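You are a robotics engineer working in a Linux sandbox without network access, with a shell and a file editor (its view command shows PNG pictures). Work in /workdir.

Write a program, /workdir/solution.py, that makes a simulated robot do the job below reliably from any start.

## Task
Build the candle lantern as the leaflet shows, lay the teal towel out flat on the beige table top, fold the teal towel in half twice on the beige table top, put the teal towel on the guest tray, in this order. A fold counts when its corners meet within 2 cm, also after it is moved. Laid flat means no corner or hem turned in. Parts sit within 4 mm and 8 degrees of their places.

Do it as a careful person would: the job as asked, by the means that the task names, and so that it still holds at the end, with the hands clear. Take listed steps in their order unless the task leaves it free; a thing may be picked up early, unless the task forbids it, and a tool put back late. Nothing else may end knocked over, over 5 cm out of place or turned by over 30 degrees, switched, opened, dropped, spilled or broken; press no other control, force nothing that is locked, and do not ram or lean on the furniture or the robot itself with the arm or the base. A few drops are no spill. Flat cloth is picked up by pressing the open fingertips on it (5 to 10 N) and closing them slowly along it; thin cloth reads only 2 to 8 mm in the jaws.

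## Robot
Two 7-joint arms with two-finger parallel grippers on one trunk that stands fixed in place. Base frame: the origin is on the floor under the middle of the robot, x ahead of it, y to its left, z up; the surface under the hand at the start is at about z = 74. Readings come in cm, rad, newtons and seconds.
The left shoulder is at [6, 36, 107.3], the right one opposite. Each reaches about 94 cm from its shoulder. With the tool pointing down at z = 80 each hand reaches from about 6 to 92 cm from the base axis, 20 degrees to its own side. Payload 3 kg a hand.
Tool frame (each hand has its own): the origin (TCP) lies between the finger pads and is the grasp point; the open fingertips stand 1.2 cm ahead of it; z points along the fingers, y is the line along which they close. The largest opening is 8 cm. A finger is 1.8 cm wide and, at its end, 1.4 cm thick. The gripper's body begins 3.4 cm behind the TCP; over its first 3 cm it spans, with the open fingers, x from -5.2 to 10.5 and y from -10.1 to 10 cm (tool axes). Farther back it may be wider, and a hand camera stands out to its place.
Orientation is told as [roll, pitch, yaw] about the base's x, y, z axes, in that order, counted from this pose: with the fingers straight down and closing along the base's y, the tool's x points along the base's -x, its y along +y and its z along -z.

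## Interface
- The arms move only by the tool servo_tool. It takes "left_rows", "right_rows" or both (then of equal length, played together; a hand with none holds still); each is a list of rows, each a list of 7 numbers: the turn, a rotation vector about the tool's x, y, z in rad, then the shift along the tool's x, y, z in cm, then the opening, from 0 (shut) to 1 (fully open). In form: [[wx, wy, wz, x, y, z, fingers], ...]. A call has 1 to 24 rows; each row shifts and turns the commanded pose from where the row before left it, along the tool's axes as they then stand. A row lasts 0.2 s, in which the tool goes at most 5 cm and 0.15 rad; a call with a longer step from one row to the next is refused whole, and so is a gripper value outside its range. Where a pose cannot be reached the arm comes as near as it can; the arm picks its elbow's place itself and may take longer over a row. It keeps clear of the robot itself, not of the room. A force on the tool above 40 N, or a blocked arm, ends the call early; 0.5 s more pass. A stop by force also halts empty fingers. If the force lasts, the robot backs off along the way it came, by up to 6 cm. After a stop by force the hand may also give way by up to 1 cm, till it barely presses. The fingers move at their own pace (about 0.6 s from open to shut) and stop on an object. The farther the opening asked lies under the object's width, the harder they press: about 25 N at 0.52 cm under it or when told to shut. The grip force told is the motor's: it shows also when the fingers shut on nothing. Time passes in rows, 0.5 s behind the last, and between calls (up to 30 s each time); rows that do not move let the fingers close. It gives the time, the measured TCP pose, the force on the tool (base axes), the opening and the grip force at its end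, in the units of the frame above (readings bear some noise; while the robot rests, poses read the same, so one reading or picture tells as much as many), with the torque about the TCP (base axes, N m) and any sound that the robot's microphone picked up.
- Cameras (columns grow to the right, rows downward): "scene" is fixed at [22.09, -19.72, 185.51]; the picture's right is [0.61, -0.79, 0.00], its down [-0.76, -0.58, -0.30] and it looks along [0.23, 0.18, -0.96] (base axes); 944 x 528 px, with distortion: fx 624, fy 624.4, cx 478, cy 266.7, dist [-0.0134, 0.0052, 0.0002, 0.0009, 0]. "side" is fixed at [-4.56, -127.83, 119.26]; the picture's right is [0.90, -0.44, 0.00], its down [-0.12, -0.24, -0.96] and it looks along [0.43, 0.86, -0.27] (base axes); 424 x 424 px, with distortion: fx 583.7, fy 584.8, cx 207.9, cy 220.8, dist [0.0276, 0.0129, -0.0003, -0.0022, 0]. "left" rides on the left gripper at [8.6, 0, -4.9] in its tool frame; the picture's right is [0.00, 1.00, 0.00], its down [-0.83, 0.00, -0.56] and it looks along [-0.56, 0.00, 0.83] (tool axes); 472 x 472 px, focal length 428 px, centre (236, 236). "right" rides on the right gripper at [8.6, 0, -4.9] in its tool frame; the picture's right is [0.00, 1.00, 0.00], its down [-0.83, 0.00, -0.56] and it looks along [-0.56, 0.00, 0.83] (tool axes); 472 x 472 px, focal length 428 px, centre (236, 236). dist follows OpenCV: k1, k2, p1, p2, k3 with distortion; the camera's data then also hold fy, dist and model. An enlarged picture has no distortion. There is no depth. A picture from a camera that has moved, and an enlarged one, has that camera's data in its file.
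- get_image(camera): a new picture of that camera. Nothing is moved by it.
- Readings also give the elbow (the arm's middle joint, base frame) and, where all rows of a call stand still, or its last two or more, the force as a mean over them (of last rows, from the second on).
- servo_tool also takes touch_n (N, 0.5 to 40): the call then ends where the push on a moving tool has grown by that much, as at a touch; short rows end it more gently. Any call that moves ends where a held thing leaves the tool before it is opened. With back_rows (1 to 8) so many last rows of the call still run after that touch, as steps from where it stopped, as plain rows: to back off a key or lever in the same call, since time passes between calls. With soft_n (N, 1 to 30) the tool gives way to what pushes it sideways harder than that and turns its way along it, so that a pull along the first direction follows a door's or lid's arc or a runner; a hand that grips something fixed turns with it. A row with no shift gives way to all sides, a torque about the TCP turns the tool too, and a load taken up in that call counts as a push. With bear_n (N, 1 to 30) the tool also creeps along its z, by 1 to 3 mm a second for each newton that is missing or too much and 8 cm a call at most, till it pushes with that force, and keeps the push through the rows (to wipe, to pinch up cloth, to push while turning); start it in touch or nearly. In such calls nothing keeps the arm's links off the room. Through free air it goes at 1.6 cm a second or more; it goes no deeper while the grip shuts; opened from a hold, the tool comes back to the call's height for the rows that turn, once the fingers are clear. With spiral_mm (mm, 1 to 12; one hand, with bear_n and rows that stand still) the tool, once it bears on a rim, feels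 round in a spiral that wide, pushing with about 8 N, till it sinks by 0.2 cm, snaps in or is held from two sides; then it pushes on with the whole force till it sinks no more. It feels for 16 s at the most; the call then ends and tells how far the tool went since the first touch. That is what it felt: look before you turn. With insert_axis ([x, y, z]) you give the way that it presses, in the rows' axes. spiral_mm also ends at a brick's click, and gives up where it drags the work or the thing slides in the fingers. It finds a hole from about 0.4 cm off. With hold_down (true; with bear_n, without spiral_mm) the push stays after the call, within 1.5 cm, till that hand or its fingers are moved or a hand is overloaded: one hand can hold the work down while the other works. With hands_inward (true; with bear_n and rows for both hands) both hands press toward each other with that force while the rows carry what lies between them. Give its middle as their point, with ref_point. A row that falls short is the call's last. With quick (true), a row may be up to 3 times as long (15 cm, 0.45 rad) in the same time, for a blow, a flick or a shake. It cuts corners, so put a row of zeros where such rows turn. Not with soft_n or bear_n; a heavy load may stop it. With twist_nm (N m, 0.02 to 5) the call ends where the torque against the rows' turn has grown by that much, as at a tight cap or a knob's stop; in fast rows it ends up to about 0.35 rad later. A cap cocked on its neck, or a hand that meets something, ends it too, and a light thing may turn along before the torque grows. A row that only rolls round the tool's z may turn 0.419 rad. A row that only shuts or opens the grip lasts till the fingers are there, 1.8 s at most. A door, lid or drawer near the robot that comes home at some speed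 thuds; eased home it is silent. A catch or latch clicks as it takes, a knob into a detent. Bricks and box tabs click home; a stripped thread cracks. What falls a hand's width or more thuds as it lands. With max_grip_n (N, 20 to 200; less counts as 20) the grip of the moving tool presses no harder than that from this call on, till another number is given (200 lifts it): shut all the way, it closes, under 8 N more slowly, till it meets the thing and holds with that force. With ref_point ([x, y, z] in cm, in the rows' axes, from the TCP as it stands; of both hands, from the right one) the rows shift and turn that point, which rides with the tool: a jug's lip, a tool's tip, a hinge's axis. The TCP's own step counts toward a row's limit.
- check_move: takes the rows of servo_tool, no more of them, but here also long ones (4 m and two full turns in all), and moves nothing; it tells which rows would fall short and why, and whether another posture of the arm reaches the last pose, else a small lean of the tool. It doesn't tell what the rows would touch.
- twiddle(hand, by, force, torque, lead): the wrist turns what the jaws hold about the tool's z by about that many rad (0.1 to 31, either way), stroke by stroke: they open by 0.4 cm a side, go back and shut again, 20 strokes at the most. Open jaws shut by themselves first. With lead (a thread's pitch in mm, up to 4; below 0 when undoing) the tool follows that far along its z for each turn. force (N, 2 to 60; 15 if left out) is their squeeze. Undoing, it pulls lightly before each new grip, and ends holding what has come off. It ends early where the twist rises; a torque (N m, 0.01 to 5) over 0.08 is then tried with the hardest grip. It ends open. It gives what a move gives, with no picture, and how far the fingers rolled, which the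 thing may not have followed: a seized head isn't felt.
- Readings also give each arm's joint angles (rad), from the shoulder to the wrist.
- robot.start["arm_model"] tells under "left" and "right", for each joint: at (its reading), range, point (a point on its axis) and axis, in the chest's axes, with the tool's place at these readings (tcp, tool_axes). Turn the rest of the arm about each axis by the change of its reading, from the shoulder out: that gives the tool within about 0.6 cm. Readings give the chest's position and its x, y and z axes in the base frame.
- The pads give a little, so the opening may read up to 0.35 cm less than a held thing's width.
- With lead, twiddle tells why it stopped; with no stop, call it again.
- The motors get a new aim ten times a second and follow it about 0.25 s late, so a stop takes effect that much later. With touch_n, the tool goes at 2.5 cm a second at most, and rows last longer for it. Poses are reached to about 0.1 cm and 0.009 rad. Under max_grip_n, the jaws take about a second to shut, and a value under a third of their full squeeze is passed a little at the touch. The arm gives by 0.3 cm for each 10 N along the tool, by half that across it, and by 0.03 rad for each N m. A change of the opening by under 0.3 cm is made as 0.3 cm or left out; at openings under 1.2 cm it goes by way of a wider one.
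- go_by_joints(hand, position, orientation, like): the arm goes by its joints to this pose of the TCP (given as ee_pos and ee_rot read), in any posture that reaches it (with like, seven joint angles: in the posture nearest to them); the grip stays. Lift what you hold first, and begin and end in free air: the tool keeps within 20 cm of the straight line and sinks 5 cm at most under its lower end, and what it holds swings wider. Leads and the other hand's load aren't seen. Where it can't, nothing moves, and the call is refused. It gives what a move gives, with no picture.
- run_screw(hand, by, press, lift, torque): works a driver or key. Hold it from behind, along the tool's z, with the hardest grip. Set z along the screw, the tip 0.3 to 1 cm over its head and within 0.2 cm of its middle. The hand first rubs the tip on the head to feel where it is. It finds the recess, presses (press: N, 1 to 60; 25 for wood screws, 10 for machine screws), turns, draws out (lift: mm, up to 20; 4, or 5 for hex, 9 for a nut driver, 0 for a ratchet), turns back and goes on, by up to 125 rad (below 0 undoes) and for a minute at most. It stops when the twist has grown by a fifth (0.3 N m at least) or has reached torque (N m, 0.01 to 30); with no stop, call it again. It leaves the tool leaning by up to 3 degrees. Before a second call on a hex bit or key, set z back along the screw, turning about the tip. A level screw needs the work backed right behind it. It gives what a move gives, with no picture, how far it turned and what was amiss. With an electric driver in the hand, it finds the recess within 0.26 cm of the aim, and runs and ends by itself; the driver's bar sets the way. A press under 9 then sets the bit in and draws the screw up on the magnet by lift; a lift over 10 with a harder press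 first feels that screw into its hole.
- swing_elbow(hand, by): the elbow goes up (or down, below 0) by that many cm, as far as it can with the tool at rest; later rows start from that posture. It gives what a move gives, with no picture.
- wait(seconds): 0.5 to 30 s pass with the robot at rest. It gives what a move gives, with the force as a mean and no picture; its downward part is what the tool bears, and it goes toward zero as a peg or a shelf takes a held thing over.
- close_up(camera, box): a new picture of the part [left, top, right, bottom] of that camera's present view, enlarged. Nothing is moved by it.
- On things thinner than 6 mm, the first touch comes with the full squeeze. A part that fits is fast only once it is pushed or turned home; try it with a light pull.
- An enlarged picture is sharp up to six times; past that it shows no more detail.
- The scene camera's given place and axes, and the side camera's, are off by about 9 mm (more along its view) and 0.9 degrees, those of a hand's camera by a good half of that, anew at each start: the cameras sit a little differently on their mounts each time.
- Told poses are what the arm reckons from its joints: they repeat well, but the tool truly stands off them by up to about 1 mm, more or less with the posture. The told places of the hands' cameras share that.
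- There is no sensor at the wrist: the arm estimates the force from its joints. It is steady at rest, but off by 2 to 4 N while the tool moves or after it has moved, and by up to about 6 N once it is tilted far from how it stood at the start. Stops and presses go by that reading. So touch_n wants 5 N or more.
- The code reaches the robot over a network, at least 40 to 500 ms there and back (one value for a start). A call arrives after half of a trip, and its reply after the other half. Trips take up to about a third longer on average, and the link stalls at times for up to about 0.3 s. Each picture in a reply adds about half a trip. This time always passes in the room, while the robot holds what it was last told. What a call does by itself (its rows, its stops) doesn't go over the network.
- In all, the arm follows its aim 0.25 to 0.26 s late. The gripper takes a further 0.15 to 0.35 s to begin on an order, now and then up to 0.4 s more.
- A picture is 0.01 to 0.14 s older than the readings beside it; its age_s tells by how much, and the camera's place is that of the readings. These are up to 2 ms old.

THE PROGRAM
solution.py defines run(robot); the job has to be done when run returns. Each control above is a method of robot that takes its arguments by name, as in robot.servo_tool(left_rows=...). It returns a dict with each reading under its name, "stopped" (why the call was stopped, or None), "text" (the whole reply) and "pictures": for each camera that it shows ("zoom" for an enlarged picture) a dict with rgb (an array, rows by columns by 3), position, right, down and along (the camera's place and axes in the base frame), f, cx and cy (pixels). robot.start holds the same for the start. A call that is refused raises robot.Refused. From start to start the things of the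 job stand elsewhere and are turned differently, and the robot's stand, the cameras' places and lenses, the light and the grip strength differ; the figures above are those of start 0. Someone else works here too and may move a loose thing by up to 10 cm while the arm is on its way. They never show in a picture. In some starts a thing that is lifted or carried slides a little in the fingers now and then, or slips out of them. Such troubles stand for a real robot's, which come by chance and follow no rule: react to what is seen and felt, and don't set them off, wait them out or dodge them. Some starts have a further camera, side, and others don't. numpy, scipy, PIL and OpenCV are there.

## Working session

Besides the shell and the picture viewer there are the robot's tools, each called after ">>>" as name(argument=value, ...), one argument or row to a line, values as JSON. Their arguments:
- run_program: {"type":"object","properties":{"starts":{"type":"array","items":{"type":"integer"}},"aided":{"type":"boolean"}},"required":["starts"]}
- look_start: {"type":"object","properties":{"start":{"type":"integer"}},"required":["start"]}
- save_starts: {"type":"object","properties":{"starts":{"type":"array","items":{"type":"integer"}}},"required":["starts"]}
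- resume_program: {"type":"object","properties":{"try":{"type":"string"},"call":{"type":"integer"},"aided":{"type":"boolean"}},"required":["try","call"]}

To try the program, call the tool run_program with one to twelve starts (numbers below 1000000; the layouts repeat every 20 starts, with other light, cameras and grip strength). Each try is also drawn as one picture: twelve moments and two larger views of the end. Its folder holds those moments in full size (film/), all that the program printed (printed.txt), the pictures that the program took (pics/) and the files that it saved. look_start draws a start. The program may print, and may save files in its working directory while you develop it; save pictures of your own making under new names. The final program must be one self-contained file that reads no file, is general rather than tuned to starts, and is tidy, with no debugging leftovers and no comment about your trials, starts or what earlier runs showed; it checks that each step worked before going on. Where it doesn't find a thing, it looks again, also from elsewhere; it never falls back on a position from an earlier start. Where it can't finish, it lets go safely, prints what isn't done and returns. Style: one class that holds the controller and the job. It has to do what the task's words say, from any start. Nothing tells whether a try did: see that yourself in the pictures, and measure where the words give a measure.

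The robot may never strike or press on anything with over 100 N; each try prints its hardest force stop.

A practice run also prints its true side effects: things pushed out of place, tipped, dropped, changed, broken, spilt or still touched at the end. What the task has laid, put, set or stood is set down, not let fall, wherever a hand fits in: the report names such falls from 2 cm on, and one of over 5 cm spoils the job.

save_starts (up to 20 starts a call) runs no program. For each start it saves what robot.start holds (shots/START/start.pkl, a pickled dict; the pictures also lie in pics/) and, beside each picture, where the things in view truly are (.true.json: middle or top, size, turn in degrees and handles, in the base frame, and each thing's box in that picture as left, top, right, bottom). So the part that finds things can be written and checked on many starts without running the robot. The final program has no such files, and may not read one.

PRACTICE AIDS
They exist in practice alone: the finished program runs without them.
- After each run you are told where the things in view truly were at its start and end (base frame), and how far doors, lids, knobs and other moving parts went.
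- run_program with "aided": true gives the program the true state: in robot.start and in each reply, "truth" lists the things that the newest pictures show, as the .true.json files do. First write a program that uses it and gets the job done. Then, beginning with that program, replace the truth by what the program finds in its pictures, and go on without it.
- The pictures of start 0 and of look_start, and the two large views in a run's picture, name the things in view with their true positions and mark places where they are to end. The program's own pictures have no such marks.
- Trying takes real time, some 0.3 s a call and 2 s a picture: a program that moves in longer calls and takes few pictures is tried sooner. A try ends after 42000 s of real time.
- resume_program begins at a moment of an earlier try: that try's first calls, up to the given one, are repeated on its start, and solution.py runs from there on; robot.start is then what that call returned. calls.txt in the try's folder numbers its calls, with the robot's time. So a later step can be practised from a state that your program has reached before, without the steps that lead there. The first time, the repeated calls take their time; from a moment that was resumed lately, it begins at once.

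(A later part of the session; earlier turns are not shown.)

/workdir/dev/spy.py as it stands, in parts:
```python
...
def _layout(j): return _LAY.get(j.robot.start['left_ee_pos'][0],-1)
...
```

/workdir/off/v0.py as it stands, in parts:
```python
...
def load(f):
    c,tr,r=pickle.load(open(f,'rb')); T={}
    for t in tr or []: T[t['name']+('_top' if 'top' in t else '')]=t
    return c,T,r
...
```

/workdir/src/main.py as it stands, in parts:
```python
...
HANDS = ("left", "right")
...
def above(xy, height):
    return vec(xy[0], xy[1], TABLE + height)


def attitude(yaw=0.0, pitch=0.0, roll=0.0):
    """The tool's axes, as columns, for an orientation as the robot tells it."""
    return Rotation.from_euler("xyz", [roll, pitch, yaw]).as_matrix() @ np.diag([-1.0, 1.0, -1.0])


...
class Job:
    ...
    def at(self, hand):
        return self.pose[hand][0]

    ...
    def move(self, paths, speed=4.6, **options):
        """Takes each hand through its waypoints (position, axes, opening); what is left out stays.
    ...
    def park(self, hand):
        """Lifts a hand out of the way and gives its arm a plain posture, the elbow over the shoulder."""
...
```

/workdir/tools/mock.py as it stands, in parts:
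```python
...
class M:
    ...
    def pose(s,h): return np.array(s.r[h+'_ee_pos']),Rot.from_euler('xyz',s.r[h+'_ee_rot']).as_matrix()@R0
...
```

```bash
cd /workdir && sed -n 720,992p src/main.py; cat dev/spy.py dev/x3.py dev/x4.py; cat tools/build.sh
```

```text
                break
            tip = min(tips, key=lambda seen: np.linalg.norm(seen.point - tip.point) + seen.angle / 30)
            grip = self.tip_grip(hand, tip, across(tip.inward) if attempt % 2 else tip.inward, 3.2 + 0.6 * attempt)
            if not self.pinch({hand: (grip.xy, grip.axes)}, 6.0 if attempt else 5.0):
                return wrap(heading(tip.inward) - grip.yaw)
        raise RuntimeError("a tip of the towel could not be pinched")

    def stretch(self, span, yaws):
        """Lifts the towel with both hands and draws it taut; returns how far apart the hands are."""
        bench = self.bench
        self.move({hand: [(above(self.at(hand), max(12, self.at(hand)[2] - TABLE)),),
                          (above((bench.near + 22, bench.middle + SIDE[hand] * span / 2), 34), attitude(yaws[hand]))]
                   for hand in HANDS})
        for _ in range(3):
            self.check_hold(HANDS)
            self.move({hand: [(above((bench.near + 22, bench.middle + SIDE[hand] * 27), 34),)] for hand in HANDS},
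                      0.5, touch_n=5)
            span = self.at("left")[1] - self.at("right")[1]
            if span > 53 or self.state["right_wrist_force"][1] - self.state["left_wrist_force"][1] > 4:
                break
        self.check_hold(HANDS)
        return span

    def drape(self, ends, way, length, run, low):
        """Lays hanging cloth of that length down while drawing it along a way; ends maps each hand to the
        spot and axes where it stops. The hem meets the table in motion, so that it trails out."""
        self.move({hand: [(above(self.at(hand), max(length + 2, self.at(hand)[2] - TABLE)),),
                          (above(xy - way * run, length + 1.2), axes)] for hand, (xy, axes) in ends.items()}, 3)
        self.note(self.robot.wait(seconds=1.5))
        self.check_hold(ends)
        curve = [(run - 3, length + 0.3), (run - 11, length - 2.5), (min(0.45 * length, 0.4 * run), 0.6 * length),
                 (3, low + 2.2), (0, low)]
        self.move({hand: [(above(xy - way * back, height),) for back, height in curve]
                   for hand, (xy, _) in ends.items()}, 4.8)

    def spread(self, span, yaws):
        """Lays the towel, held taut in both hands, out on the bench from the far side to the near."""
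        bench, ends = self.bench, {}
        for hand in HANDS:
            xy = vec(bench.near + 2.5, bench.middle + SIDE[hand] * (span - 1.2) / 2)
            ends[hand] = xy, self.stance(hand, above(xy, 2.4), {yaws[hand]: 0}).axes
        self.drape(ends, vec(-1, 0), 26.5, min(33, bench.far - bench.near - 3), 2.4)
        self.release(HANDS)

    def spread_by_diagonal(self, towel):
        """Hangs the towel by a tip and takes the tip that hangs lowest, till both are opposite corners."""
        bench = self.bench
        x, y = max(bench.near + 16, 46), bench.middle

        def hand_for(tip):
            return "left" if tip.point[1] > y + 4 else "right"

        if not towel.tips:
            raise RuntimeError("the towel shows no tip to take")
        tip = min(towel.tips, key=lambda tip: tip.angle / 25 + self.tip_grip(hand_for(tip), tip, tip.inward).cost)
        hand = hand_for(tip)
        self.park(OTHER[hand])
        runs = {hand: self.take_tip(hand, tip)}
        self.rise([hand], 6)
        for _ in range(4):
            free, side = OTHER[hand], SIDE[hand]
            paths = {hand: [(above((x, y - side * 8), 58), attitude(0, -0.9))]}
            if self.held[free]:
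                paths[free] = [(above((x, y - side * 22), 22), attitude())]
                self.move(paths)
                self.move({free: [(self.at(free) + (0, -side * 3, 2), None, 5.0)]})
                self.held[free] = None
                self.park(free)
            else:
                self.move(paths)
                self.note(self.robot.wait(seconds=0.5))
            self.move({hand: [(above((x, y + side * 6), 40), attitude(0, -0.6)), (above((x, y + side * 27), 22), attitude())],
                       free: [(), self.viewpoint(above((x, y - side * 6), 0), 40, 0.3)]})
            self.check_hold([hand])
            tail = self.find_towel(self.look(free))
            if not tail or not tail.tips:
                raise RuntimeError("the towel's hanging end was not found")
            runs[free] = self.take_tip(free, min(tail.tips, key=lambda tip: side * tip.point[1]))
            yaws = {key: float(np.clip(wrap(-SIDE[key] * math.pi / 2 - runs[key]), -1.5, 1.5)) for key in HANDS}
            span = self.stretch(np.linalg.norm(self.at("left") - self.at("right")), yaws)
            if span > 45:
                break
            hand = free
        self.spread(span, yaws)

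    def long_edge(self, towel):
        """The two tips that most look like the ends of a long edge, with a grip for each; or None."""
        choices = []
        for left, right in itertools.permutations([tip for tip in towel.tips if tip.angle < 135], 2):
            edge = left.point - right.point
            misfit = np.linalg.norm(edge) - TOWEL.length
            if edge[1] > 25 and -5 < misfit < 2.5:
                turn = math.pi / 2 - heading(edge)
                tips = {"left": left, "right": right}
                grips = {hand: self.tip_grip(hand, tips[hand], across(edge), turn=turn) for hand in HANDS}
                cost = abs(misfit) + sum(abs(tips[hand].angle - 108) / 10 + grips[hand].cost / 2 for hand in HANDS)
                choices.append(Record(cost=cost + 0.02 * (left.point[0] + right.point[0]), tips=tips, grips=grips, turn=turn))
        return min(choices, key=lambda choice: choice.cost, default=None)

    def spread_by_edge(self, edge):
        grips = {hand: (grip.xy, grip.axes) for hand, grip in edge.grips.items()}
        self.travel({hand: (above(xy, 20), axes, 5.0) for hand, (xy, axes) in grips.items()})
        missed = HANDS
        for extra in (0, 0.9, 1.8):
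            missed = self.pinch({hand: (grips[hand][0] + extra * edge.tips[hand].inward, grips[hand][1])
                                 for hand in missed}, 5.0 + extra / 2, start=4.5)
            if not missed:
                break
        else:
            raise RuntimeError("a corner of the towel could not be pinched")
        yaws = {hand: wrap(grip.yaw + edge.turn) for hand, grip in edge.grips.items()}
        self.spread(self.stretch(min(np.linalg.norm(self.at("left") - self.at("right")), 38), yaws), yaws)

    def lies_flat(self, towel):
        """Whether the outline is that of the whole towel, with four square corners, all on the table."""
        box = towel.box
        corners = [box.middle + a * box.length / 2 * box.axis + b * box.width / 2 * across(box.axis)
                   for a in (-1, 1) for b in (-1, 1)]
        square = all(any(tip.angle < 124 and np.linalg.norm(tip.point - corner) < 2.2 for tip in towel.tips)
                     for corner in corners)
        return (square and towel.area > 0.965 * TOWEL.length * TOWEL.width and abs(box.axis[1]) > 0.85
                and towel.points[:, 0].min() > self.near - 0.3)

    def flatten(self):
        """Spreads the towel till it lies flat; returns its outline."""
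        edge_tries = 0
        for _ in range(10):
            towel = self.look_at_towel()
            if self.lies_flat(towel):
                return towel
            try:
                edge = self.long_edge(towel) if edge_tries < 3 else None
                edge_tries = edge_tries + 1 if edge else 0
                if edge:
                    self.spread_by_edge(edge)
                else:
                    self.spread_by_diagonal(towel)
            except RuntimeError as trouble:
                print(f"Setback: {trouble}")
                self.let_go()
        raise RuntimeError("the towel could not be laid flat")

    @staticmethod
    def midline(towel, axis, along):
        """The point half way across the towel, so far along an axis from its middle."""
        lengthwise, crosswise = ((towel.points - towel.box.middle) @ np.c_[axis, across(axis)]).T
        return towel.box.middle + along * axis + crosswise[np.abs(lengthwise - along) < 2].mean() * across(axis)

    @staticmethod
    def leftward(towel):
        """The axis of the towel's rectangle that points most to the left."""
        axis = max((towel.box.axis, across(towel.box.axis)), key=lambda axis: abs(axis[1]))
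        return axis * np.sign(axis[1])

    def check_fold(self, towel, length, width):
        if not (-3 < towel.box.length - length < 2.2 and -2 < towel.box.width - width < 2.0
                and towel.area > 0.88 * towel.box.length * towel.box.width):
            raise RuntimeError(f"the folded towel measures {towel.box.length:.1f} by {towel.box.width:.1f} cm")

    def first_fold(self, towel):
        """Lifts the towel by its short midline, so that it hangs double, and lays it down to the right."""
        outward, grips, ends = -across(self.leftward(towel)), {}, {}
        x = min(max(self.near + 16.5, 42), self.bench.far - 16)
        for hand in HANDS:
            along = -SIDE[hand] * (TOWEL.width / 2 - 3.3)
            grips[hand] = self.midline(towel, outward, along) + TUNE.shift1 * across(outward), attitude(heading(outward))
            ends[hand] = vec(x + along, -12), attitude()
        self.travel({hand: (above(xy, 18), axes, TUNE.gap1) for hand, (xy, axes) in grips.items()})
        if self.pinch(grips, TUNE.gap1, start=3.2):
            raise RuntimeError("the towel's midline could not be pinched")
        self.drape(ends, vec(0, -1), 22.2, 28, 3.0)
        self.release(HANDS)
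        half = self.look_at_towel(vec(x, -2), 50)
        self.check_fold(half, TOWEL.width, TOWEL.length / 2)
        return half

    def second_fold(self, half):
        """Lifts the folded towel by its midline and lays it down with the new fold toward the robot."""
        axis, grips, ends = self.leftward(half), {}, {}
        nose = max(self.near + 8, 37)
        for hand in HANDS:
            along = SIDE[hand] * (half.box.width / 2 - 3.6)
            lean = attitude(-SIDE[hand] * math.pi / 2, TUNE.lean2)
            grips[hand] = (self.midline(half, axis, along) - TUNE.shift2 * across(axis) - 1.5 * lean[:2, 2],
                           attitude(heading(axis) - math.pi / 2 - SIDE[hand] * math.pi / 2, TUNE.lean2))
            ends[hand] = vec(nose, along) - 1.5 * lean[:2, 2], lean
        self.travel({hand: (above(xy, 18), axes, TUNE.gap2) for hand, (xy, axes) in grips.items()})
        if self.pinch(grips, TUNE.gap2, TUNE.force2, layers=2, start=3.8):
            raise RuntimeError("the pinch did not take both layers")
        self.drape(ends, vec(-1, 0), 14.8, min(23.6, self.bench.far - 2 - nose), TUNE.end2)
        self.release(HANDS, 5.0)
        packet = self.look_at_towel(vec(nose + 7, 0), 42)
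        self.check_fold(packet, TOWEL.length / 2, TOWEL.width / 2)
        return packet

    def put_on_tray(self, packet):
        """Lifts the folded towel near its fold and lays it into the tray's bay, away from the lantern."""
        axis = self.leftward(packet)
        xy = self.midline(packet, axis, 7 - packet.box.length / 2)
        axes = attitude(heading(axis) - math.pi / 2)
        self.travel({"right": (above(xy, 16), axes, 7.4)})
        if self.pinch({"right": (xy, axes)}, 7.4, 11.0, layers=4, start=5.5):
            raise RuntimeError("the pinch did not take all four layers")
        bay = self.tray.middle + TRAY.bay * self.tray.axis

        def over_bay(along, height):
            return above(bay + along * self.tray.axis, height)

        self.move({"right": [(above(xy + 2 * axis, 9),), (above(xy + 5 * axis, 19),),
                             (over_bay(2, 20) + (0, 12, 0), attitude(heading(self.tray.axis) - math.pi / 2)),
                             (over_bay(4, 19.5),), (over_bay(7, 18.2),)]}, 2.5)
        self.note(self.robot.wait(seconds=1.5))
        self.check_hold(["right"])
        self.move({"right": [(over_bay(*point),) for point in ((5.5, 17.4), (0.5, 14.7), (-3.8, 7.5), (-5.2, 5.2))]}, 3)
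        self.move({"right": [(over_bay(-5.2, 3.4),)]}, 0.5, touch_n=7)
        self.fingers(["right"], [0, 0, *np.linspace(2.4, OPEN, 10), OPEN], bear_n=7)
        self.held["right"] = None
        self.rise(["right"], 8, 2)
        packet = self.look_at_towel(bay, 42)
        self.check_fold(packet, TOWEL.length / 2, TOWEL.width / 2)
        extent = np.abs((packet.points - bay) @ np.c_[self.tray.axis, across(self.tray.axis)]).max(0)
        if np.any(extent > np.array(TRAY.bay_size) / 2 + 1):
            raise RuntimeError("the towel does not lie within the tray")

    def serve_towel(self):
        for _ in range(4):
            towel = self.flatten()
            try:
                self.put_on_tray(self.second_fold(self.first_fold(towel)))
                return
            except RuntimeError as trouble:
                print(f"Setback: {trouble}")
                self.let_go()
        raise RuntimeError("the towel could not be folded and laid on the tray")

    # ------------------------------------------------------------------ the job

    def let_go(self):
        """Sets down whatever the hands still hold and lifts them clear."""
        for hand in HANDS:
            if self.gap(hand) < 0.1:
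                self.held[hand] = None
            if self.held[hand] in PARTS:
                self.set_down(hand, self.free_spot([hand]), math.asin(self.pose[hand][1][2, 0]))
        holding = [hand for hand in HANDS if self.held[hand]]
        if holding:
            bench = self.bench
            spots = {hand: (bench.near + 10, bench.middle + SIDE[hand] * 14) for hand in holding}
            self.travel({hand: (above(xy, 20), attitude()) for hand, xy in spots.items()})
            self.move({hand: [(above(xy, 4),)] for hand, xy in spots.items()}, 0.5, touch_n=8)
            self.release(holding)
        for hand in HANDS:
            if self.at(hand)[2] < TABLE + 16:
                if 0.1 < self.gap(hand) < OPEN - 0.5:
                    self.fingers([hand], [min(OPEN, self.gap(hand) + 3)])
                self.rise([hand], 10)

    def run(self):
        steps = [("the lantern", self.build_lantern), ("the towel", self.serve_towel)]
        while steps:
            try:
                steps[0][1]()
                steps.pop(0)
            except (RuntimeError, self.robot.Refused) as trouble:
                print(f"Not done: {' and '.join(name for name, _ in steps)} ({trouble}).")
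                self.let_go()
                return
        self.park("right")
        print("Done: the lantern is built and the folded towel lies on the tray.")


def run(robot):
    Job(robot).run()


# ---------------- development logging ----------------
import sys as _sys, pickle as _pickle, traceback as _tb, time as _time
_CAP=620
def _f(x,n=2):
    if isinstance(x,(float,np.floating)): return f'{x:.{n}f}'
    if isinstance(x,np.ndarray): return '['+' '.join(_f(float(v),n) for v in x.ravel())+']' if x.size<=8 else '#'
    if isinstance(x,Record):
        if hasattr(x,'picture'): return f'v{x.n}'
        if hasattr(x,'area'): return f'towel(area {x.area:.0f} {x.box.length:.1f}x{x.box.width:.1f} at {_f(x.box.middle,1)} ax {_f(x.box.axis)} {"" if x.whole else "CUT "}tips '+' '.join(f'{_f(t.point,0)}{t.angle:.0f}' for t in x.tips[:7])+')'
        return '('+' '.join(f'{k}={_f(v,n)}' for k,v in vars(x).items() if k not in('axes','grips'))+')'
    if isinstance(x,dict): return '{'+' '.join(f'{str(k)[:3]}:{_f(v,n)}' for k,v in x.items())+'}'
    if isinstance(x,(list,tuple)): return '('+' '.join(_f(v,n) for v in x[:8])+')'
    return str(x)
class _Spy:
    def __init__(s,r):
        s.r=r; s.start=r.start; s.Refused=r.Refused; s.truth={}; s.n=0; s.calls=0; s.take(r.start); s.stack=[]; s.job=None
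    def take(s,x):
        for t in x.get('truth') or []: s.truth[t['name']+('_top' if 'top' in t else '')]=t
    def __getattr__(s,name):
        def call(**k):
            if s.job.state['t']>_CAP: raise TimeoutError('cap')
            s.calls+=1; x=getattr(s.r,name)(**k); s.take(x)
            if name=='get_image':
                s.n+=1; p=dict(x['pictures'][k['camera']]); tag=s.stack[-2] if len(s.stack)>1 else 'x'
                _pickle.dump((p,x.get('truth'),{**{a:b for a,b in s.job.state.items() if a not in('pictures','truth','arm_model')},'hand':k['camera'],'mount':dict(s.job.mount),'wood':dict(s.job.wood)}),open(f'p{s.n:03d}_{tag}_{k["camera"][0]}.pkl','wb'))
            elif x.get('stopped') and 'as was asked' not in x['stopped']: print(f'   !! #{s.calls} {x["stopped"][:110]}')
            return x
        return call
def _tw(spy):
    t=spy.truth.get('teal towel',{}); K=np.array(t.get('own_corners') or [])
    if not len(K): return ''
    return ' '.join(_f(k-[0,0,74],1) for k in K)+f" open {t.get('lies_open')}"
def _wrap(name,truth=None,pose=False):
    fn=getattr(Job,name)
    def w(self,*a,**k):
        spy=self.robot; spy.stack.append(name); out='?'
        try:
            r=fn(self,*a,**k); out=_f(r); 
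            if name=='look': r.n=spy.n
            return r
        except RuntimeError as e: out='RAISED '+str(e)[:60]; raise
        finally:
            spy.stack.pop()
            if name!='look':
                st=self.state; ex=truth(self,spy,*a) if truth else ''
                if pose: ex+=' | '+' '.join(f"{h[0].upper()}{_f(np.array(st[h+'_ee_pos']),1)} g{st[h+'_finger_gap']} f{_f(np.array(st[h+'_wrist_force']),0)}" for h in HANDS if self.at(h)[2]<110 or self.held[h])
                print(f"{st['t']:.0f}s #{spy.calls} {' '*len(spy.stack)}{name} {' '.join(_f(x,1) for x in a if isinstance(x,(str,float)) or hasattr(x,'picture'))} -> {out} {ex}",flush=True)
    setattr(Job,name,w)
_N={'cup':'brass candle cup','candle':'votive candle','chimney':'amber glass chimney'}
def _tp(spy,n):
    t=spy.truth.get(_N.get(n,n)); return f"T{t['centre']} tilt {t.get('tilt')} yaw {t.get('yaw')}" if t else ''
_fl=Job.look
def _look(self,hand):
    spy=self.robot; spy.stack.append('look'); v=_fl(self,hand); spy.stack.pop(); v.n=spy.n; return v
Job.look=_look
_wrap('find_tray',lambda j,s:_f(j.tray)+_tp(s,'guest tray'))
_wrap('find_edges',lambda j,s,v:f"near {j.near:.1f} wall {j.wall:.1f} T{s.truth.get('beige table top_top',{}).get('top')}")
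_wrap('find_leaflet',lambda j,s,v:_f(j.leaflet)+_tp(s,'leaflet'))
_wrap('find_parts',lambda j,s,n,v:' '.join(_tp(s,k).split(' tilt')[0] for k in n))
_wrap('calibrate',lambda j,s,h,*a:_f(j.mount[h],3))
_wrap('fit_ring'); _wrap('foot_offset'); _wrap('sight_ring'); _wrap('search'); _wrap('free_spot'); _wrap('part_views'); _wrap('survey')
_wrap('pick',lambda j,s,h,n:_tp(s,n),True); _wrap('set_down',None,True); _wrap('insert',lambda j,s,n,b:_tp(s,n)+_tp(s,'guest tray'),True)
_wrap('look_at_towel',lambda j,s,*a:f'v{s.n} T '+_tw(s)); _wrap('pinch',lambda j,s,*a:_tw(s),True); _wrap('take_tip'); _wrap('stretch',None,True); _wrap('drape',lambda j,s,*a:_tw(s),True)
for _n in('long_edge','lies_flat','spread_by_diagonal','spread_by_edge','first_fold','second_fold','put_on_tray','let_go','seated'): _wrap(_n)
_fg=Job.fingers
def _fingers(self,hands,op,**o):
    p=self.at('right').copy(); r=_fg(self,hands,op,**o)
    if 'spiral_mm' in o: print('   SPIRAL from',_f(p),'by',_f(self.at('right')-p))
    return r
Job.fingers=_fingers
_mv=Job.move
def _move(self,paths,*a,**o):
    r=_mv(self,paths,*a,**o)
    for h,p in paths.items():
        g=[w[0] for w in p if len(w) and w[0] is not None]
        if g and 'touch_n' not in o and np.linalg.norm(g[-1]-self.at(h))>1: print('   SHORT',h,self.robot.stack[-1:],_f(g[-1],1),_f(self.at(h),1),self.state[h+'_joint angles'])
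    if self.state['left_elbow'][1]>(self.wall or 60)-9: print('   ELBOW',self.state['left_elbow'])
    return r
Job.move=_move
_LAY={61.33:0,64.05:1,62.8:2,56.39:3,51.23:4,55.45:5,56.58:6,61.77:7,47.97:8,50.57:9,60.44:10,56.5:11,63.5:12,52.71:13,64.25:14,55.01:15,53.52:16,52.31:17,56.28:18,60.8:19}
def _layout(j): return _LAY.get(j.robot.start['left_ee_pos'][0],-1)
def _job(j): j.run()
def run(robot):
    out=_sys.stdout; _sys.stdout=open('log.txt','w'); spy=_Spy(robot); j=spy.job=Job(spy); t0=_time.time()
    try: _job(j)
    except Exception: _tb.print_exc(file=_sys.stdout)
    print('END',j.state['t'],'real',int(_time.time()-t0)); _sys.stdout.close(); _sys.stdout=out
def _T(j,tag):
    K=np.array(j.robot.truth['teal towel']['own_corners'])-[0,0,74]; D=max(np.linalg.norm((a-b)[:2]) for a in K for b in K)
    print(f"  {tag} t{j.state['t']:.0f}",' '.join(_f(k,1) for k in K),f'spread {D:.1f}','g',j.gap('right'),'f',j.state['right_wrist_force'],'R',_f(j.at('right'),1))
def _setup(j):
    j.tray=Record(middle=vec(60.0,-38.6),axis=vec(1,0)); j.pocket=vec(73.6,-38.6,75.55); j.leaflet=Record(foot=vec(80,-3.2),back=unit(vec(1,-.08))); j.near,j.wall=38.6,60.8
    j.mount={'left':vec(.406,-.022,-.294,0,-.0026,0),'right':vec(.345,.229,.094,.0058,-.005,0)}; j.wood={'right':vec(.1755,-.3257,5.237),'left':vec(.1635,-.3,5.046)}
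    Job.check_fold=lambda *a:None
def _snap(j,tag):
    j.robot.stack+= [tag,'s']; j.robot.get_image(camera='left'); del j.robot.stack[-2:]
def _fold2(j,strip,V):
    L=strip.box.length
    start,axis=j.midline(strip,L/2-V.a); goal,_=j.midline(strip,-(L/2-V.a)); axis=unit(start-goal); mid=(start+goal)/2
    yaw=heading(axis)-math.pi; print(_f(start),_f(goal),_f(V))
    def pose(s,h,p):
        ax=attitude(yaw,p); return above(mid+s*axis,h)-1.7*ax[:,2],ax
    xy=pose(L/2-V.a,0,V.p0)[0][:2]; ax=attitude(yaw,V.p0)
    j.travel({'right':(above(xy,16),ax,V.gap)}); _T(j,'before')
    if j.pinch({'right':(xy,ax)},V.gap,10,layers=2,start=4.5,**({})): print('MISS')
    _T(j,'pinched')
    j.move({'right':[pose(16,5,0),pose(10,10,0.4),pose(2,14,0.8),pose(-7,14,min(1.15,V.p1))]},3); _T(j,'mid')
    j.move({'right':[pose(-14,10,V.p1-0.05),pose(V.s1,V.h1,V.p1)],'left':[j.viewpoint(above(mid-12*axis,3),22,-0.3,-0.5)]*2},3); _T(j,'end'); _snap(j,'end')
    j.fingers(['right'],[1.5,2.5,3.5,5,5]); _T(j,'opened'); _snap(j,'opened'); j.held['right']=None
    j.move({'right':[(j.at('right')+(*(-7*axis),1),),(j.at('right')+(*(-9*axis),10),)]},2); _T(j,'gone'); _snap(j,'gone')
    j.move({'right':[(j.at('right')+(0,0,12),attitude())]})
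    return j.look_at_towel(mid-11*axis,42)
def _carry(j,packet,V):
    xy,axis=j.midline(packet,V.c-packet.box.length/2); xy=xy-V.hem*across(axis)
    axes=attitude(heading(axis)-math.pi/2)
    j.travel({'right':(above(xy,16),axes,7.4)}); _T(j,'before')
    if j.pinch({'right':(xy,axes)},7.4,11.0,layers=4,start=5.5): print('MISS')
    _T(j,'pinched')
    bay=j.tray.middle+TRAY.bay*j.tray.axis; ob=lambda a,h:above(bay+a*j.tray.axis+V.hem*vec(0,-1),h)
    j.move({'right':[(above(xy+3*axis,10),),(above(xy+8*axis,21),),(ob(2,21)+(0,12,0),attitude(heading(j.tray.axis)-math.pi/2)),(ob(4,20.5),),(ob(7,19.2),)],
            'left':[(),(),j.viewpoint(above(bay,3),30,-0.3,-1.3)]},2.5)
    j.note(j.robot.wait(seconds=1.0)); _T(j,'hang'); _snap(j,'hang')
    j.move({'right':[(ob(*p),) for p in((5.5,18),(0.5,15),(-5.5,8.5),(-6.5,7),(-5.8,5.2))]},3); _T(j,'low'); _snap(j,'low')
    j.move({'right':[(ob(-5.3,3.4),)]},0.5,touch_n=7); _T(j,'touch')
    j.fingers(['right'],[0,0,*np.linspace(2.4,OPEN,10),OPEN],bear_n=7); j.held['right']=None
    j.rise(['right'],8,2); _T(j,'placed'); _snap(j,'placed')
    j.look_at_towel(bay,42)
def _job(j):
    _setup(j); strip=j.find_towel(j.look('right'))
    V=Record(a=2.2,gap=7.0,p0=-0.15,p1=1.35,s1=-18,h1=6.8,c=5.6,hem=1.0)
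    _carry(j,_fold2(j,strip,V),V)
def _T(j,tag):
    K=np.array(j.robot.truth.get('teal towel',{}).get('own_corners',np.zeros((4,3))))-[0,0,74]; D=max(np.linalg.norm((a-b)[:2]) for a in K for b in K)
    print(f"  {tag} t{j.state['t']:.0f}",' '.join(_f(k,1) for k in K),f'spread {D:.1f}','g',j.gap('left'),j.gap('right'))
_wt=_Spy.__getattr__
def _job(j):
    j.tray=Record(middle=vec(60.4,-48.5),axis=vec(1,0)); j.pocket=vec(73.9,-48.5,75.55); j.leaflet=Record(foot=vec(80,-14),back=vec(1,0)); j.near,j.wall=38.4,51
    Job.check_fold=lambda *a:None
    ft=Job.find_towel; off=vec(0,0)
    def shifted(s,v,h=0.4):
        t=ft(s,v,h)
        if t: t.points=t.points+off; t.box.middle=t.box.middle+off
        return t
    Job.find_towel=shifted
    t=j.look_at_towel()
    if 'teal towel' in j.robot.truth:
        off[:]=np.array(j.robot.truth['teal towel']['own_corners']).mean(0)[:2]-t.points.mean(0); t.points=t.points+off; t.box.middle=t.box.middle+off; print('off',off)
    ch=Job.check_hold
    def hold(s,h): _T(s,'hang'); ch(s,h)
    Job.check_hold=hold
    p=j.second_fold(j.first_fold(t)); _T(j,'packet')
    j.put_on_tray(p); _T(j,'tray')
cd /workdir; cat src/main.py dev/spy.py "$@" > solution.py
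```

```bash
cd /workdir && cat runs/018_start18/log.txt | cut -c1-260 | head -40; ls runs/018_start18; python3 - <<'E'
import pickle
s=pickle.load(open('shots/0/start.pkl','rb'))
import json
print(json.dumps(s['arm_model']['right'])[:1800])
E
```

```text
251s #4 look_at_towel  -> towel(area 1343 45.2x30.4 at [53.5 0.7] ax [-0.00 1.00] tips [39 -22]99 [68 -21]107 [38 23]108 [68 23]115) v1 T [67.6 22.5 0.3] [38.3 22.3 0.3] [38.6 -22.3 0.6] [68.1 -22.0 0.5] open 1.0
off [-0.30342907 -0.54897962]
   SHORT left ['first_fold'] [41.7 0.4 92.0] [45.6 9.3 98.5] [0.258, -0.094, 0.333, 2.414, 0.044, 0.826, 0.555]
   SHORT right ['first_fold'] [64.6 0.6 92.0] [62.6 0.5 99.2] [0.312, 0.517, 0.304, 1.557, -0.103, 1.168, 0.625]
   SHORT left ['pinch'] [41.7 0.4 77.2] [43.9 5.2 90.2] [-0.209, 0.162, 0.876, 2.433, -0.213, 0.618, 0.831]
   SHORT right ['pinch'] [64.6 0.6 77.2] [63.7 0.5 89.7] [0.339, 0.637, 0.264, 1.623, -0.161, 0.942, 0.656]
276s #10  pinch 6.0 -> () [68.1 19.9 0.3] [38.5 19.8 0.3] [38.9 -19.7 0.6] [68.4 -19.5 0.5] open 0.91 | L[41.9 0.6 77.8] g0.58 f[2 0 0] R[64.6 0.5 77.5] g0.43 f[-1 -1 -1]
   SHORT left ['drape'] [43.5 16.0 97.4] [41.9 0.6 85.8] [-0.51, 0.799, 1.26, 2.299, -1.063, 0.89, 1.473]
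   SHORT right ['drape'] [66.3 16.0 97.4] [64.6 0.5 87.2] [0.33, 0.702, 0.269, 1.583, -0.185, 0.923, 0.658]
  hang t281 [68.7 14.2 0.3] [39.1 14.3 0.3] [39.1 -13.3 0.5] [68.6 -13.5 0.5] spread 40.5 g 0.58 0.43
   !! #13 stopped in row 2 (left hand): the arm was blocked (upper arm on something outside); the commanded pose is now 
282s #13  drape 22.2 3.0 -> RAISED stopped in row 2 (left hand): the arm was blocked (upper arm [68.9 13.7 0.3] [39.3 14.1 0.3] [39.9 -12.8 0.5] [69.3 -11.0 0.5] open 0.6 | L[41.9 0.7 86.0] g0.58 f[-0 1 3] R[64.7 0.8 87.4] g0.43 f[-3 -1 -1]
282s #13 first_fold  -> RAISED stopped in row 2 (left hand): the arm was blocked (upper arm 
Traceback (most recent call last):
  File "solution.py", line 1079, in run
    try: _job(j)
         ~~~~^^^
  File "solution.py", line 1101, in _job
    p=j.second_fold(j.first_fold(t)); _T(j,'packet')
                    ~~~~~~~~~~~~^^^
  File "solution.py", line 1032, in w
    r=fn(self,*a,**k); out=_f(r);
  File "solution.py", line 890, in first_fold
    self.drape(ends, vec(0, -1), 22.2, 28, 3.0)
    ~~~~~~~~~~^^^^^^^^^^^^^^^^^^^^^^^^^^^^^^^^^
  File "solution.py", line 1032, in w
    r=fn(self,*a,**k); out=_f(r);
  File "solution.py", line 752, in drape
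    self.move({hand: [(above(xy - way * back, height),) for back, height in curve]
    ~~~~~~~~~^^^^^^^^^^^^^^^^^^^^^^^^^^^^^^^^^^^^^^^^^^^^^^^^^^^^^^^^^^^^^^^^^^^^^
  File "solution.py", line 1067, in _move
    r=_mv(self,paths,*a,**o)
  File "solution.py", line 178, in move
    raise RuntimeError(stopped)
RuntimeError: stopped in row 2 (left hand): the arm was blocked (upper arm on something outside); the commanded pose is now the measured one
END 282.5 real 254
calls.txt
film
film.png
log.txt
p001_look_at_towel_r.pkl
pics
printed.txt
solution.py
{"at": [-0.01937, -0.1878, 0.00052, 2.30122, 0.00017, 1.02905, -0.01972], "range": [[-2.86234, 2.86234], [-1.72788, 1.72788], [-2.86234, 2.86234], [0.10472, 3.03687], [-2.86234, 2.86234], [-0.57596, 3.12414], [-3.64774, 2.07694]], "point": [[6.0, -36.0, 0.0], [6.0, -36.0, 0.0], [0.1, -35.89, 31.04], [8.2, -36.04, 32.58], [45.34, -36.74, 19.82], [45.34, -36.74, 19.82], [54.13, -36.91, 9.12]], "axis": [[0.0, 0.0, 1.0], [0.0194, 0.9998, 0.0], [-0.1867, 0.0036, 0.9824], [0.019, 0.9998, -0.0001], [0.8562, -0.0163, -0.5163], [0.019, 0.9998, 0.0], [-0.0007, 0.0, -1.0]], "slides": [false, false, false, false, false, false, false], "tcp": [54.12, -36.91, -0.88], "tool_axes": [[-1.0, -0.0006, 0.0007], [-0.0006, 1.0, 0.0], [-0.0007, 0.0, -1.0]]}
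```

```bash
cd /workdir && cat tools/mock.py | head -120; cat dev/fk.py
```

```text
# crude kinematic stand-in with a painter's renderer, to catch crashes before a real run
import pickle,json,glob,sys,runpy,os,numpy as np,cv2,math
from scipy.spatial.transform import Rotation as Rot
R0=np.diag([-1.,1.,-1.]); A=lambda *a:np.array(a,float)
class Refused(Exception): pass
PP={'brass candle cup':(2.9,2.2,(150,100,20)),'votive candle':(1.85,5.2,(215,205,180)),'amber glass chimney':(2.6,8.4,(170,90,30))}
class M:
    Refused=Refused
    def __init__(s,i):
        s.start=pickle.load(open(f'/workdir/shots/{i}/start.pkl','rb')); s.r={k:v for k,v in s.start.items() if k!='pictures'}
        T={t['name']+('_top' if 'top' in t else ''):t for f in glob.glob(f'/workdir/shots/{i}/pics/*.true.json') for t in json.load(open(f))['things']}
        s.cx,s.cy=T['beige table top_top']['top'][:2]; s.leaf=T['leaflet']; s.p={n:A(*T[n]['centre'][:2],74) for n in PP}; s.h={}; s.cloth=set()
        c=A(*T['teal towel']['centre'][:2]); s.tw=c+A((-9,-9),(-3,0),(-11,10),(0,6),(9,10),(8,-10)); s.stage=int(sys.argv[2]) if len(sys.argv)>2 else 0
        s.fail=set(map(int,sys.argv[3:])); s.ng=0
    def pose(s,h): return np.array(s.r[h+'_ee_pos']),Rot.from_euler('xyz',s.r[h+'_ee_rot']).as_matrix()@R0
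    def servo_tool(s,**k):
        rel=None; s.r['stopped']=None
        for h in('left','right'):
            p,R=s.pose(h); rows=k.get(h+'_rows') or []; assert len(rows)<=24; json.dumps(k)
            for w in rows:
                q=3 if k.get("quick") else 1; assert np.linalg.norm(w[:3])<=0.15*q and np.linalg.norm(w[3:6])<=5*q and 0<=w[6]<=1,w
                p=p+R@w[3:6]; R=R@Rot.from_rotvec(w[:3]).as_matrix(); g=w[6]*8
                if h in s.h:
                    n,o=s.h[h]; fl=74+(0 if p[1]>s.cy-22 else {2.9:.6,1.85:1,2.6:.95}[PP[n][0]]); p[2]=max(p[2],fl-o[2]); s.p[n]=p+o
                    if g>2*PP[n][0]: del s.h[h]
                    else: g=2*PP[n][0]
                elif h in s.cloth:
                    if g>2: s.cloth.discard(h); rel=p
                    else: g=1.6
                elif g==0 and s.r[h+'_finger_gap']>0:
                    s.ng+=1; n=min(PP,key=lambda n:np.linalg.norm(s.p[n][:2]-p[:2]))
                    if s.ng in s.fail: pass
                    elif np.linalg.norm(s.p[n][:2]-p[:2])<1 and 'bear_n' not in k: s.h[h]=(n,s.p[n]-p); g=2*PP[n][0]
                    elif p[2]<79: s.cloth.add(h); g=1.6
                s.r[h+'_finger_gap']=round(g,2)
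            s.r[h+'_ee_pos']=[round(float(x),2) for x in p]; s.r[h+'_ee_rot']=list(Rot.from_matrix(R@R0).as_euler('xyz'))
        if rel is not None and not s.cloth:
            s.stage+=1; x=rel[0]; y=(s.r['left_ee_pos'][1]+s.r['right_ee_pos'][1])/2; B=lambda x,y,a,b:A((x,y),(x+a,y),(x+a,y+b),(x,y+b))
            s.tw=[0,A((x,y-26.7),(x+24.6,y-10.4),(x+17.7,y),(x+24.6,y+10.4),(x,y+26.7)),B(x-2,y-22.3,29.5,44.6),B(x,y-22.3,15,44.6),B(x-7.5,rel[1],15,22.5),B(x-7,rel[1]-7.5,22.5,15)][min(s.stage,5)]
        s.r['t']+=0.5+0.2*len(k.get('left_rows') or k.get('right_rows')); return dict(s.r)
    def wait(s,seconds): return dict(s.r)
    def go_by_joints(s,hand,position,orientation,like=None):
        s.r[hand+"_ee_pos"]=list(position); s.r[hand+"_ee_rot"]=list(orientation); return dict(s.r)
    def get_image(s,camera):
        c=dict(s.start['pictures'][camera])
        if camera not in('left','right'): return {'pictures':{camera:c}}
        p,R=s.pose(camera); c.update(position=p+R@[8.6,0,-4.9],right=R@[0,1,0],down=R@[-.828,0,-.561],along=R@[-.561,0,.828]); im=np.full((472,472,3),(110,100,85),np.uint8)
        def poly(P,col):
            d=(np.array(P,float)-c['position'])@np.array([c['right'],c['down'],c['along']]).T; o=[]
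            for a,b in zip(d,np.roll(d,-1,0)):
                if a[2]>1: o.append(a)
                if (a[2]>1)!=(b[2]>1): o.append(a+(b-a)*(1-a[2])/(b[2]-a[2]))
            if len(o)>2: o=np.array(o); cv2.fillPoly(im,[np.int32(16*(236+427.6*o[:,:2]/o[:,2:]))],col,cv2.LINE_AA,4)
        box=lambda x,y,a,b,z:[(x-a,y-b,z),(x+a,y-b,z),(x+a,y+b,z),(x-a,y+b,z)]; an=np.linspace(0,6.283,48); disc=lambda q,r:q+np.c_[r*np.cos(an),r*np.sin(an),0*an]
        poly(box(s.cx,s.cy,35,65,74),(195,160,112)); a=math.radians(s.leaf['yaw']+90); n=A(math.cos(a),math.sin(a),0); t=A(-n[1],n[0],0); F=A(*s.leaf['centre'][:2],74)-9.65*n; U=14*n+A(0,0,26.5)
        poly([F-21*t,F+21*t,F+21*t+U,F-21*t+U],(200,195,180)); poly(box(s.cx-13,s.cy-34.5,17.5,11,76.2),(95,64,47)); poly(disc(A(s.cx+.5,s.cy-34.5,75.55),2.975),(60,40,30))
        poly(np.c_[s.tw,np.full(len(s.tw),74.4)],(100,130,115))
        for n,(r,H,col) in PP.items():
            for z in np.linspace(0,H,25): poly(disc(s.p[n]+[0,0,z],r),tuple(int(v*.7) for v in col))
            poly(disc(s.p[n]+[0,0,H],r),col)
            if r>2: poly(disc(s.p[n]+[0,0,H],r-.24),tuple(int(v*.6) for v in col))
        c['rgb']=im; return {'pictures':{camera:c},'stopped':None,'text':''}
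os.makedirs('/tmp/mock',exist_ok=True); os.chdir('/tmp/mock'); os.system('rm -f p*.pkl')
runpy.run_path(os.environ.get('SOL','/workdir/solution.py'))['run'](M(int(sys.argv[1])))
import numpy as np
from scipy.spatial.transform import Rotation as Rot
def fk(m,q):
    P=np.array(m['point']+[m['tcp']],float); Ax=np.array(m['axis'],float); T=np.array(m['tool_axes']).T
    for i in range(7):
        R=Rot.from_rotvec(Ax[i]/np.linalg.norm(Ax[i])*(q[i]-m['at'][i])).as_matrix()
        P[i+1:]=(P[i+1:]-P[i])@R.T+P[i]; Ax[i+1:]=Ax[i+1:]@R.T; T=R@T
    return P+[0,0,107.3],Ax,T
```

```bash
cd /workdir
cat > dev/x5.py <<'E'
def _job(j):
    j.near,j.wall=38.4,61
    ck=getattr(j.robot.r,'check_move',None)
    def trial(tag,L,R,path=()):
        for h in HANDS: j.park(h)
        t0=j.state['t']; print('==',tag)
        try:
            j.move({'left':[(L[0]+(0,10,8),L[1],6)],'right':[(R[0]+(0,-10,8),R[1],6)]})
            if ck:
                rows={h+'_rows':[[0,0,0,*(j.pose[h][1].T@(G[0]-j.at(h))).tolist(),0.7]] for h,G in(('left',L),('right',R))}
                print('  CK',ck(**rows)['text'][:300].replace('\n',' '))
            for d in((0,0,0),*path):
                t0=j.state['t']; j.move({'left':[(L[0]+d,L[1])],'right':[(R[0]+d,R[1])]})
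                print('  ',d,f"dt {j.state['t']-t0:.1f} err {np.linalg.norm(j.at('left')-L[0]-d):.1f} {np.linalg.norm(j.at('right')-R[0]-d):.1f}",'q3',j.state['left_joint angles'][2],j.state['right_joint angles'][2],'elb',j.state['left_elbow'][1],j.state['right_elbow'][1])
        except RuntimeError as e: print('  ERR',str(e)[:100])
        j.move({'left':[(j.at('left')+(0,15,10),)],'right':[(j.at('right')+(0,-15,10),)]})
    Job.move=_mv
    P=((0,14,12),(0,-12,0)); H=13; k=_layout(j)
    if k==0:
        for pn,pf in((-0.2,0.3),(0,0.3),(-0.25,0.45)):
            trial(f'Lnear {pn} {pf}',(above((42,0),H),attitude(0,pn)),(above((65.5,0),H),attitude(0,pf)),P)
    if k==1:
        for pn,pf in((-0.2,0.3),(0,0.3),(-0.25,0.45)):
            trial(f'Rnear {pn} {pf}',(above((65.5,0),H),attitude(0,pf)),(above((42,0),H),attitude(0,pn)),P)
    if k==2:
        for s,p in((17,0),(17,-0.2),(14,-0.2),(11,-0.25)):
            trial(f'side {s} {p}',(above((50,s/2),H),attitude(-math.pi/2,p)),(above((50,-s/2),H),attitude(math.pi/2,p)),((8,0,5),(-12,0,0)))
    if k==3:
        for pn,pf in((-0.2,0.3),(-0.25,0.45)):
            trial(f'Lnear close table {pn} {pf}',(above((31,0),H),attitude(0,pn)),(above((54.5,0),H),attitude(0,pf)),P)
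        trial(f'Lnear far table',(above((48,0),H),attitude(0,-0.2)),(above((71.5,0),H),attitude(0,0.2)),P)
E
sh tools/build.sh dev/x5.py && python3 tools/mock.py 0 && cat /tmp/mock/log.txt | head; python3 - <<'E'
import json,glob
for i in range(20):
    T={t['name']+('_top' if 'top' in t else ''):t for f in glob.glob(f'/workdir/shots/{i}/pics/*.true.json') for t in json.load(open(f))['things']}
    tt=T.get('beige table top_top',{}).get('top'); L=T.get('leaflet',{})
    print(i,tt,L.get('centre'),L.get('yaw'))
E
```

```text
== Lnear -0.2 0.3
   (0, 0, 0) dt 1.3 err 0.0 0.0 q3 0.087 0.0 elb 31.1 -36.01
   (0, 14, 12) dt 1.7 err 0.0 0.0 q3 0.087 0.0 elb 31.1 -36.01
   (0, -12, 0) dt 2.1 err 0.0 0.0 q3 0.087 0.0 elb 31.1 -36.01
== Lnear 0 0.3
   (0, 0, 0) dt 1.3 err 0.0 0.0 q3 0.087 0.0 elb 31.1 -36.01
   (0, 14, 12) dt 1.7 err 0.0 0.0 q3 0.087 0.0 elb 31.1 -36.01
   (0, -12, 0) dt 2.1 err 0.0 0.0 q3 0.087 0.0 elb 31.1 -36.01
== Lnear -0.25 0.45
   (0, 0, 0) dt 1.3 err 0.0 0.0 q3 0.087 0.0 elb 31.1 -36.01
0 [63.4, -14.0, 74.0] [84.0, 0.4, 87.3] -92.0
1 [63.4, -9.0, 74.0] [81.0, 9.7, 87.3] -75.0
2 [58.4, -4.0, 74.0] [75.9, 7.2, 87.3] -103.0
3 [73.4, -9.0, 74.0] [85.2, 2.9, 87.3] -91.0
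4 [58.4, 1.0, 74.0] [76.2, 13.8, 87.3] -96.0
5 [73.4, -4.0, 74.0] [89.9, -3.2, 87.3] -93.0
6 [73.4, -4.0, 74.0] [87.7, 13.2, 87.3] -79.0
7 [68.4, -4.0, 74.0] [87.8, -5.0, 87.3] -91.0
8 [58.4, 1.0, 74.0] [77.2, 6.5, 87.3] -101.0
9 [68.4, -9.0, 74.0] [80.8, -1.4, 87.3] -92.0
10 [68.4, -14.0, 74.0] [84.4, -2.3, 87.3] -86.0
11 [68.4, 1.0, 74.0] [87.9, 5.2, 87.3] -85.0
12 [68.4, -4.0, 74.0] [86.6, -6.3, 87.3] -84.0
13 [78.4, 1.0, 74.0] [90.8, 5.2, 87.3] -89.0
14 [78.4, -14.0, 74.0] None None
15 [73.4, 1.0, 74.0] [91.1, -2.4, 87.3] -96.0
16 [68.4, -4.0, 74.0] [87.6, 14.5, 87.3] -84.0
17 [68.4, 1.0, 74.0] [86.6, 5.5, 87.3] -75.0
18 [73.4, -14.0, 74.0] [93.0, -2.0, 87.3] -86.0
19 [63.4, -9.0, 74.0] [77.7, -0.1, 87.3] -102.0
```

>>> run_program(
  starts=[0,1,2,3],
  aided=true,
)

```text
start 0: the program ran to its end; ended at 46 s after 24 calls; force stops 0; side effects: none; picture: runs/019_start0/film.png
truly, at the start (base frame, cm): brass candle cup middle [47.4, 36.3, 75.1], turned 120.0 degrees; votive candle middle [33.4, 17.6, 76.7], turned 42.0 degrees; amber glass chimney middle [50.2, 21.9, 78.2], turned -113.0 degrees; teal towel middle [50.0, -12.5, 76.1], its own corners [[43.2, -10.2, 74.3], [52.0, 0.4, 75.0], [60.7, -22.1, 74.3], [38.8, -16.4, 75.2]], 27% lying open; beige table top top [63.4, -14.0, 74.0], turned -90.0 degrees; guest tray top [46.9, -48.5, 74.6], turned -90.0 degrees; leaflet middle [84.0, 0.4, 87.3], turned -92.0 degrees; guest tray middle [50.4, -48.5, 75.1], turned -90.0 degrees
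truly, at the end (base frame, cm): brass candle cup middle [47.4, 36.3, 75.1], turned 120.0 degrees; votive candle middle [33.4, 17.6, 76.7], turned 42.0 degrees; amber glass chimney middle [50.2, 21.9, 78.2], turned -113.0 degrees; teal towel middle [50.0, -12.5, 76.1], its own corners [[43.2, -10.2, 74.3], [52.0, 0.4, 75.0], [60.7, -22.1, 74.3], [38.8, -16.4, 75.2]], 27% lying open; beige table top top [63.4, -14.0, 74.0], turned -90.0 degrees; guest tray top [46.9, -48.5, 74.6], turned -90.0 degrees; guest tray middle [50.4, -48.5, 75.1], turned -90.0 degrees; leaflet middle [84.0, 0.4, 87.3], turned -92.0 degrees

start 1: the program ran to its end; ended at 49 s after 24 calls; force stops 0; side effects: none; picture: runs/019_start1/film.png
truly, at the start (base frame, cm): brass candle cup middle [36.4, 31.9, 75.1], turned 126.0 degrees; votive candle middle [48.8, 30.5, 76.7], turned -69.0 degrees; amber glass chimney middle [63.9, 37.5, 78.2], turned 77.0 degrees; teal towel middle [49.1, -7.9, 76.0], its own corners [[45.3, -1.7, 74.3], [59.5, 0.4, 74.8], [49.1, -21.9, 74.3], [38.0, -3.1, 75.2]], 29% lying open; beige table top top [63.4, -9.0, 74.0], turned -90.0 degrees; guest tray top [46.9, -43.5, 74.6], turned -90.0 degrees; leaflet middle [81.0, 9.7, 87.3], turned -75.0 degrees; guest tray middle [50.4, -43.5, 75.1], turned -90.0 degrees
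truly, at the end (base frame, cm): brass candle cup middle [36.4, 31.9, 75.1], turned 126.0 degrees; votive candle middle [48.8, 30.5, 76.7], turned -69.0 degrees; amber glass chimney middle [63.9, 37.5, 78.2], turned 77.0 degrees; teal towel middle [49.1, -7.9, 76.0], its own corners [[45.3, -1.7, 74.3], [59.5, 0.4, 74.8], [49.1, -21.9, 74.3], [38.0, -3.1, 75.2]], 29% lying open; beige table top top [63.4, -9.0, 74.0], turned -90.0 degrees; guest tray top [46.9, -43.5, 74.6], turned -90.0 degrees; leaflet middle [81.0, 9.7, 87.3], turned -75.0 degrees; guest tray middle [50.4, -43.5, 75.1], turned -90.0 degrees

start 2: the program ran to its end; ended at 72 s after 32 calls; force stops 0; side effects: none; picture: runs/019_start2/film.png
truly, at the start (base frame, cm): brass candle cup middle [40.6, 36.3, 75.1], turned -168.0 degrees; votive candle middle [52.4, 40.1, 76.7], turned -110.0 degrees; amber glass chimney middle [54.3, 27.2, 78.2], turned 126.0 degrees; teal towel middle [45.5, -5.3, 76.0], its own corners [[39.1, -2.6, 74.3], [48.8, 7.3, 74.8], [53.6, -18.0, 74.3], [35.5, -8.2, 76.0]], 29% lying open; beige table top top [58.4, -4.0, 74.0], turned -90.0 degrees; guest tray top [41.9, -38.5, 74.6], turned -90.0 degrees; guest tray middle [45.4, -38.5, 75.1], turned -90.0 degrees; leaflet middle [75.9, 7.2, 87.3], turned -103.0 degrees
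truly, at the end (base frame, cm): brass candle cup middle [40.6, 36.3, 75.1], turned -168.0 degrees; votive candle middle [52.4, 40.1, 76.7], turned -110.0 degrees; amber glass chimney middle [54.3, 27.2, 78.2], turned 126.0 degrees; teal towel middle [45.5, -5.3, 76.0], its own corners [[39.1, -2.6, 74.3], [48.8, 7.3, 74.8], [53.6, -18.0, 74.3], [35.5, -8.2, 76.0]], 29% lying open; beige table top top [58.4, -4.0, 74.0], turned -90.0 degrees; guest tray top [41.9, -38.5, 74.6], turned -90.0 degrees; guest tray middle [45.4, -38.5, 75.1], turned -90.0 degrees; leaflet middle [75.9, 7.2, 87.3], turned -103.0 degrees

start 3: the program ran to its end; ended at 53 s after 24 calls; force stops 0; side effects: none; picture: runs/019_start3/film.png
truly, at the start (base frame, cm): brass candle cup middle [50.6, 40.7, 75.1], turned 177.0 degrees; votive candle middle [66.5, 25.8, 76.7], turned 173.0 degrees; amber glass chimney middle [48.2, 25.6, 78.2], turned -119.0 degrees; teal towel middle [63.6, -11.4, 76.0], its own corners [[57.9, -7.9, 74.3], [67.7, 1.0, 74.7], [70.7, -23.5, 74.3], [51.0, -14.4, 74.6]], 28% lying open; beige table top top [73.4, -9.0, 74.0], turned -90.0 degrees; guest tray top [56.9, -43.5, 74.6], turned -90.0 degrees; leaflet middle [85.2, 2.9, 87.3], turned -91.0 degrees; guest tray middle [60.4, -43.5, 75.1], turned -90.0 degrees
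truly, at the end (base frame, cm): brass candle cup middle [50.6, 40.7, 75.1], turned 177.0 degrees; votive candle middle [66.5, 25.8, 76.7], turned 173.0 degrees; amber glass chimney middle [48.2, 25.6, 78.2], turned -119.0 degrees; teal towel middle [63.6, -11.4, 76.0], its own corners [[57.9, -7.9, 74.3], [67.7, 1.0, 74.7], [70.7, -23.5, 74.3], [51.0, -14.4, 74.6]], 28% lying open; beige table top top [73.4, -9.0, 74.0], turned -90.0 degrees; guest tray top [56.9, -43.5, 74.6], turned -90.0 degrees; guest tray middle [60.4, -43.5, 75.1], turned -90.0 degrees; leaflet middle [85.2, 2.9, 87.3], turned -91.0 degrees
```

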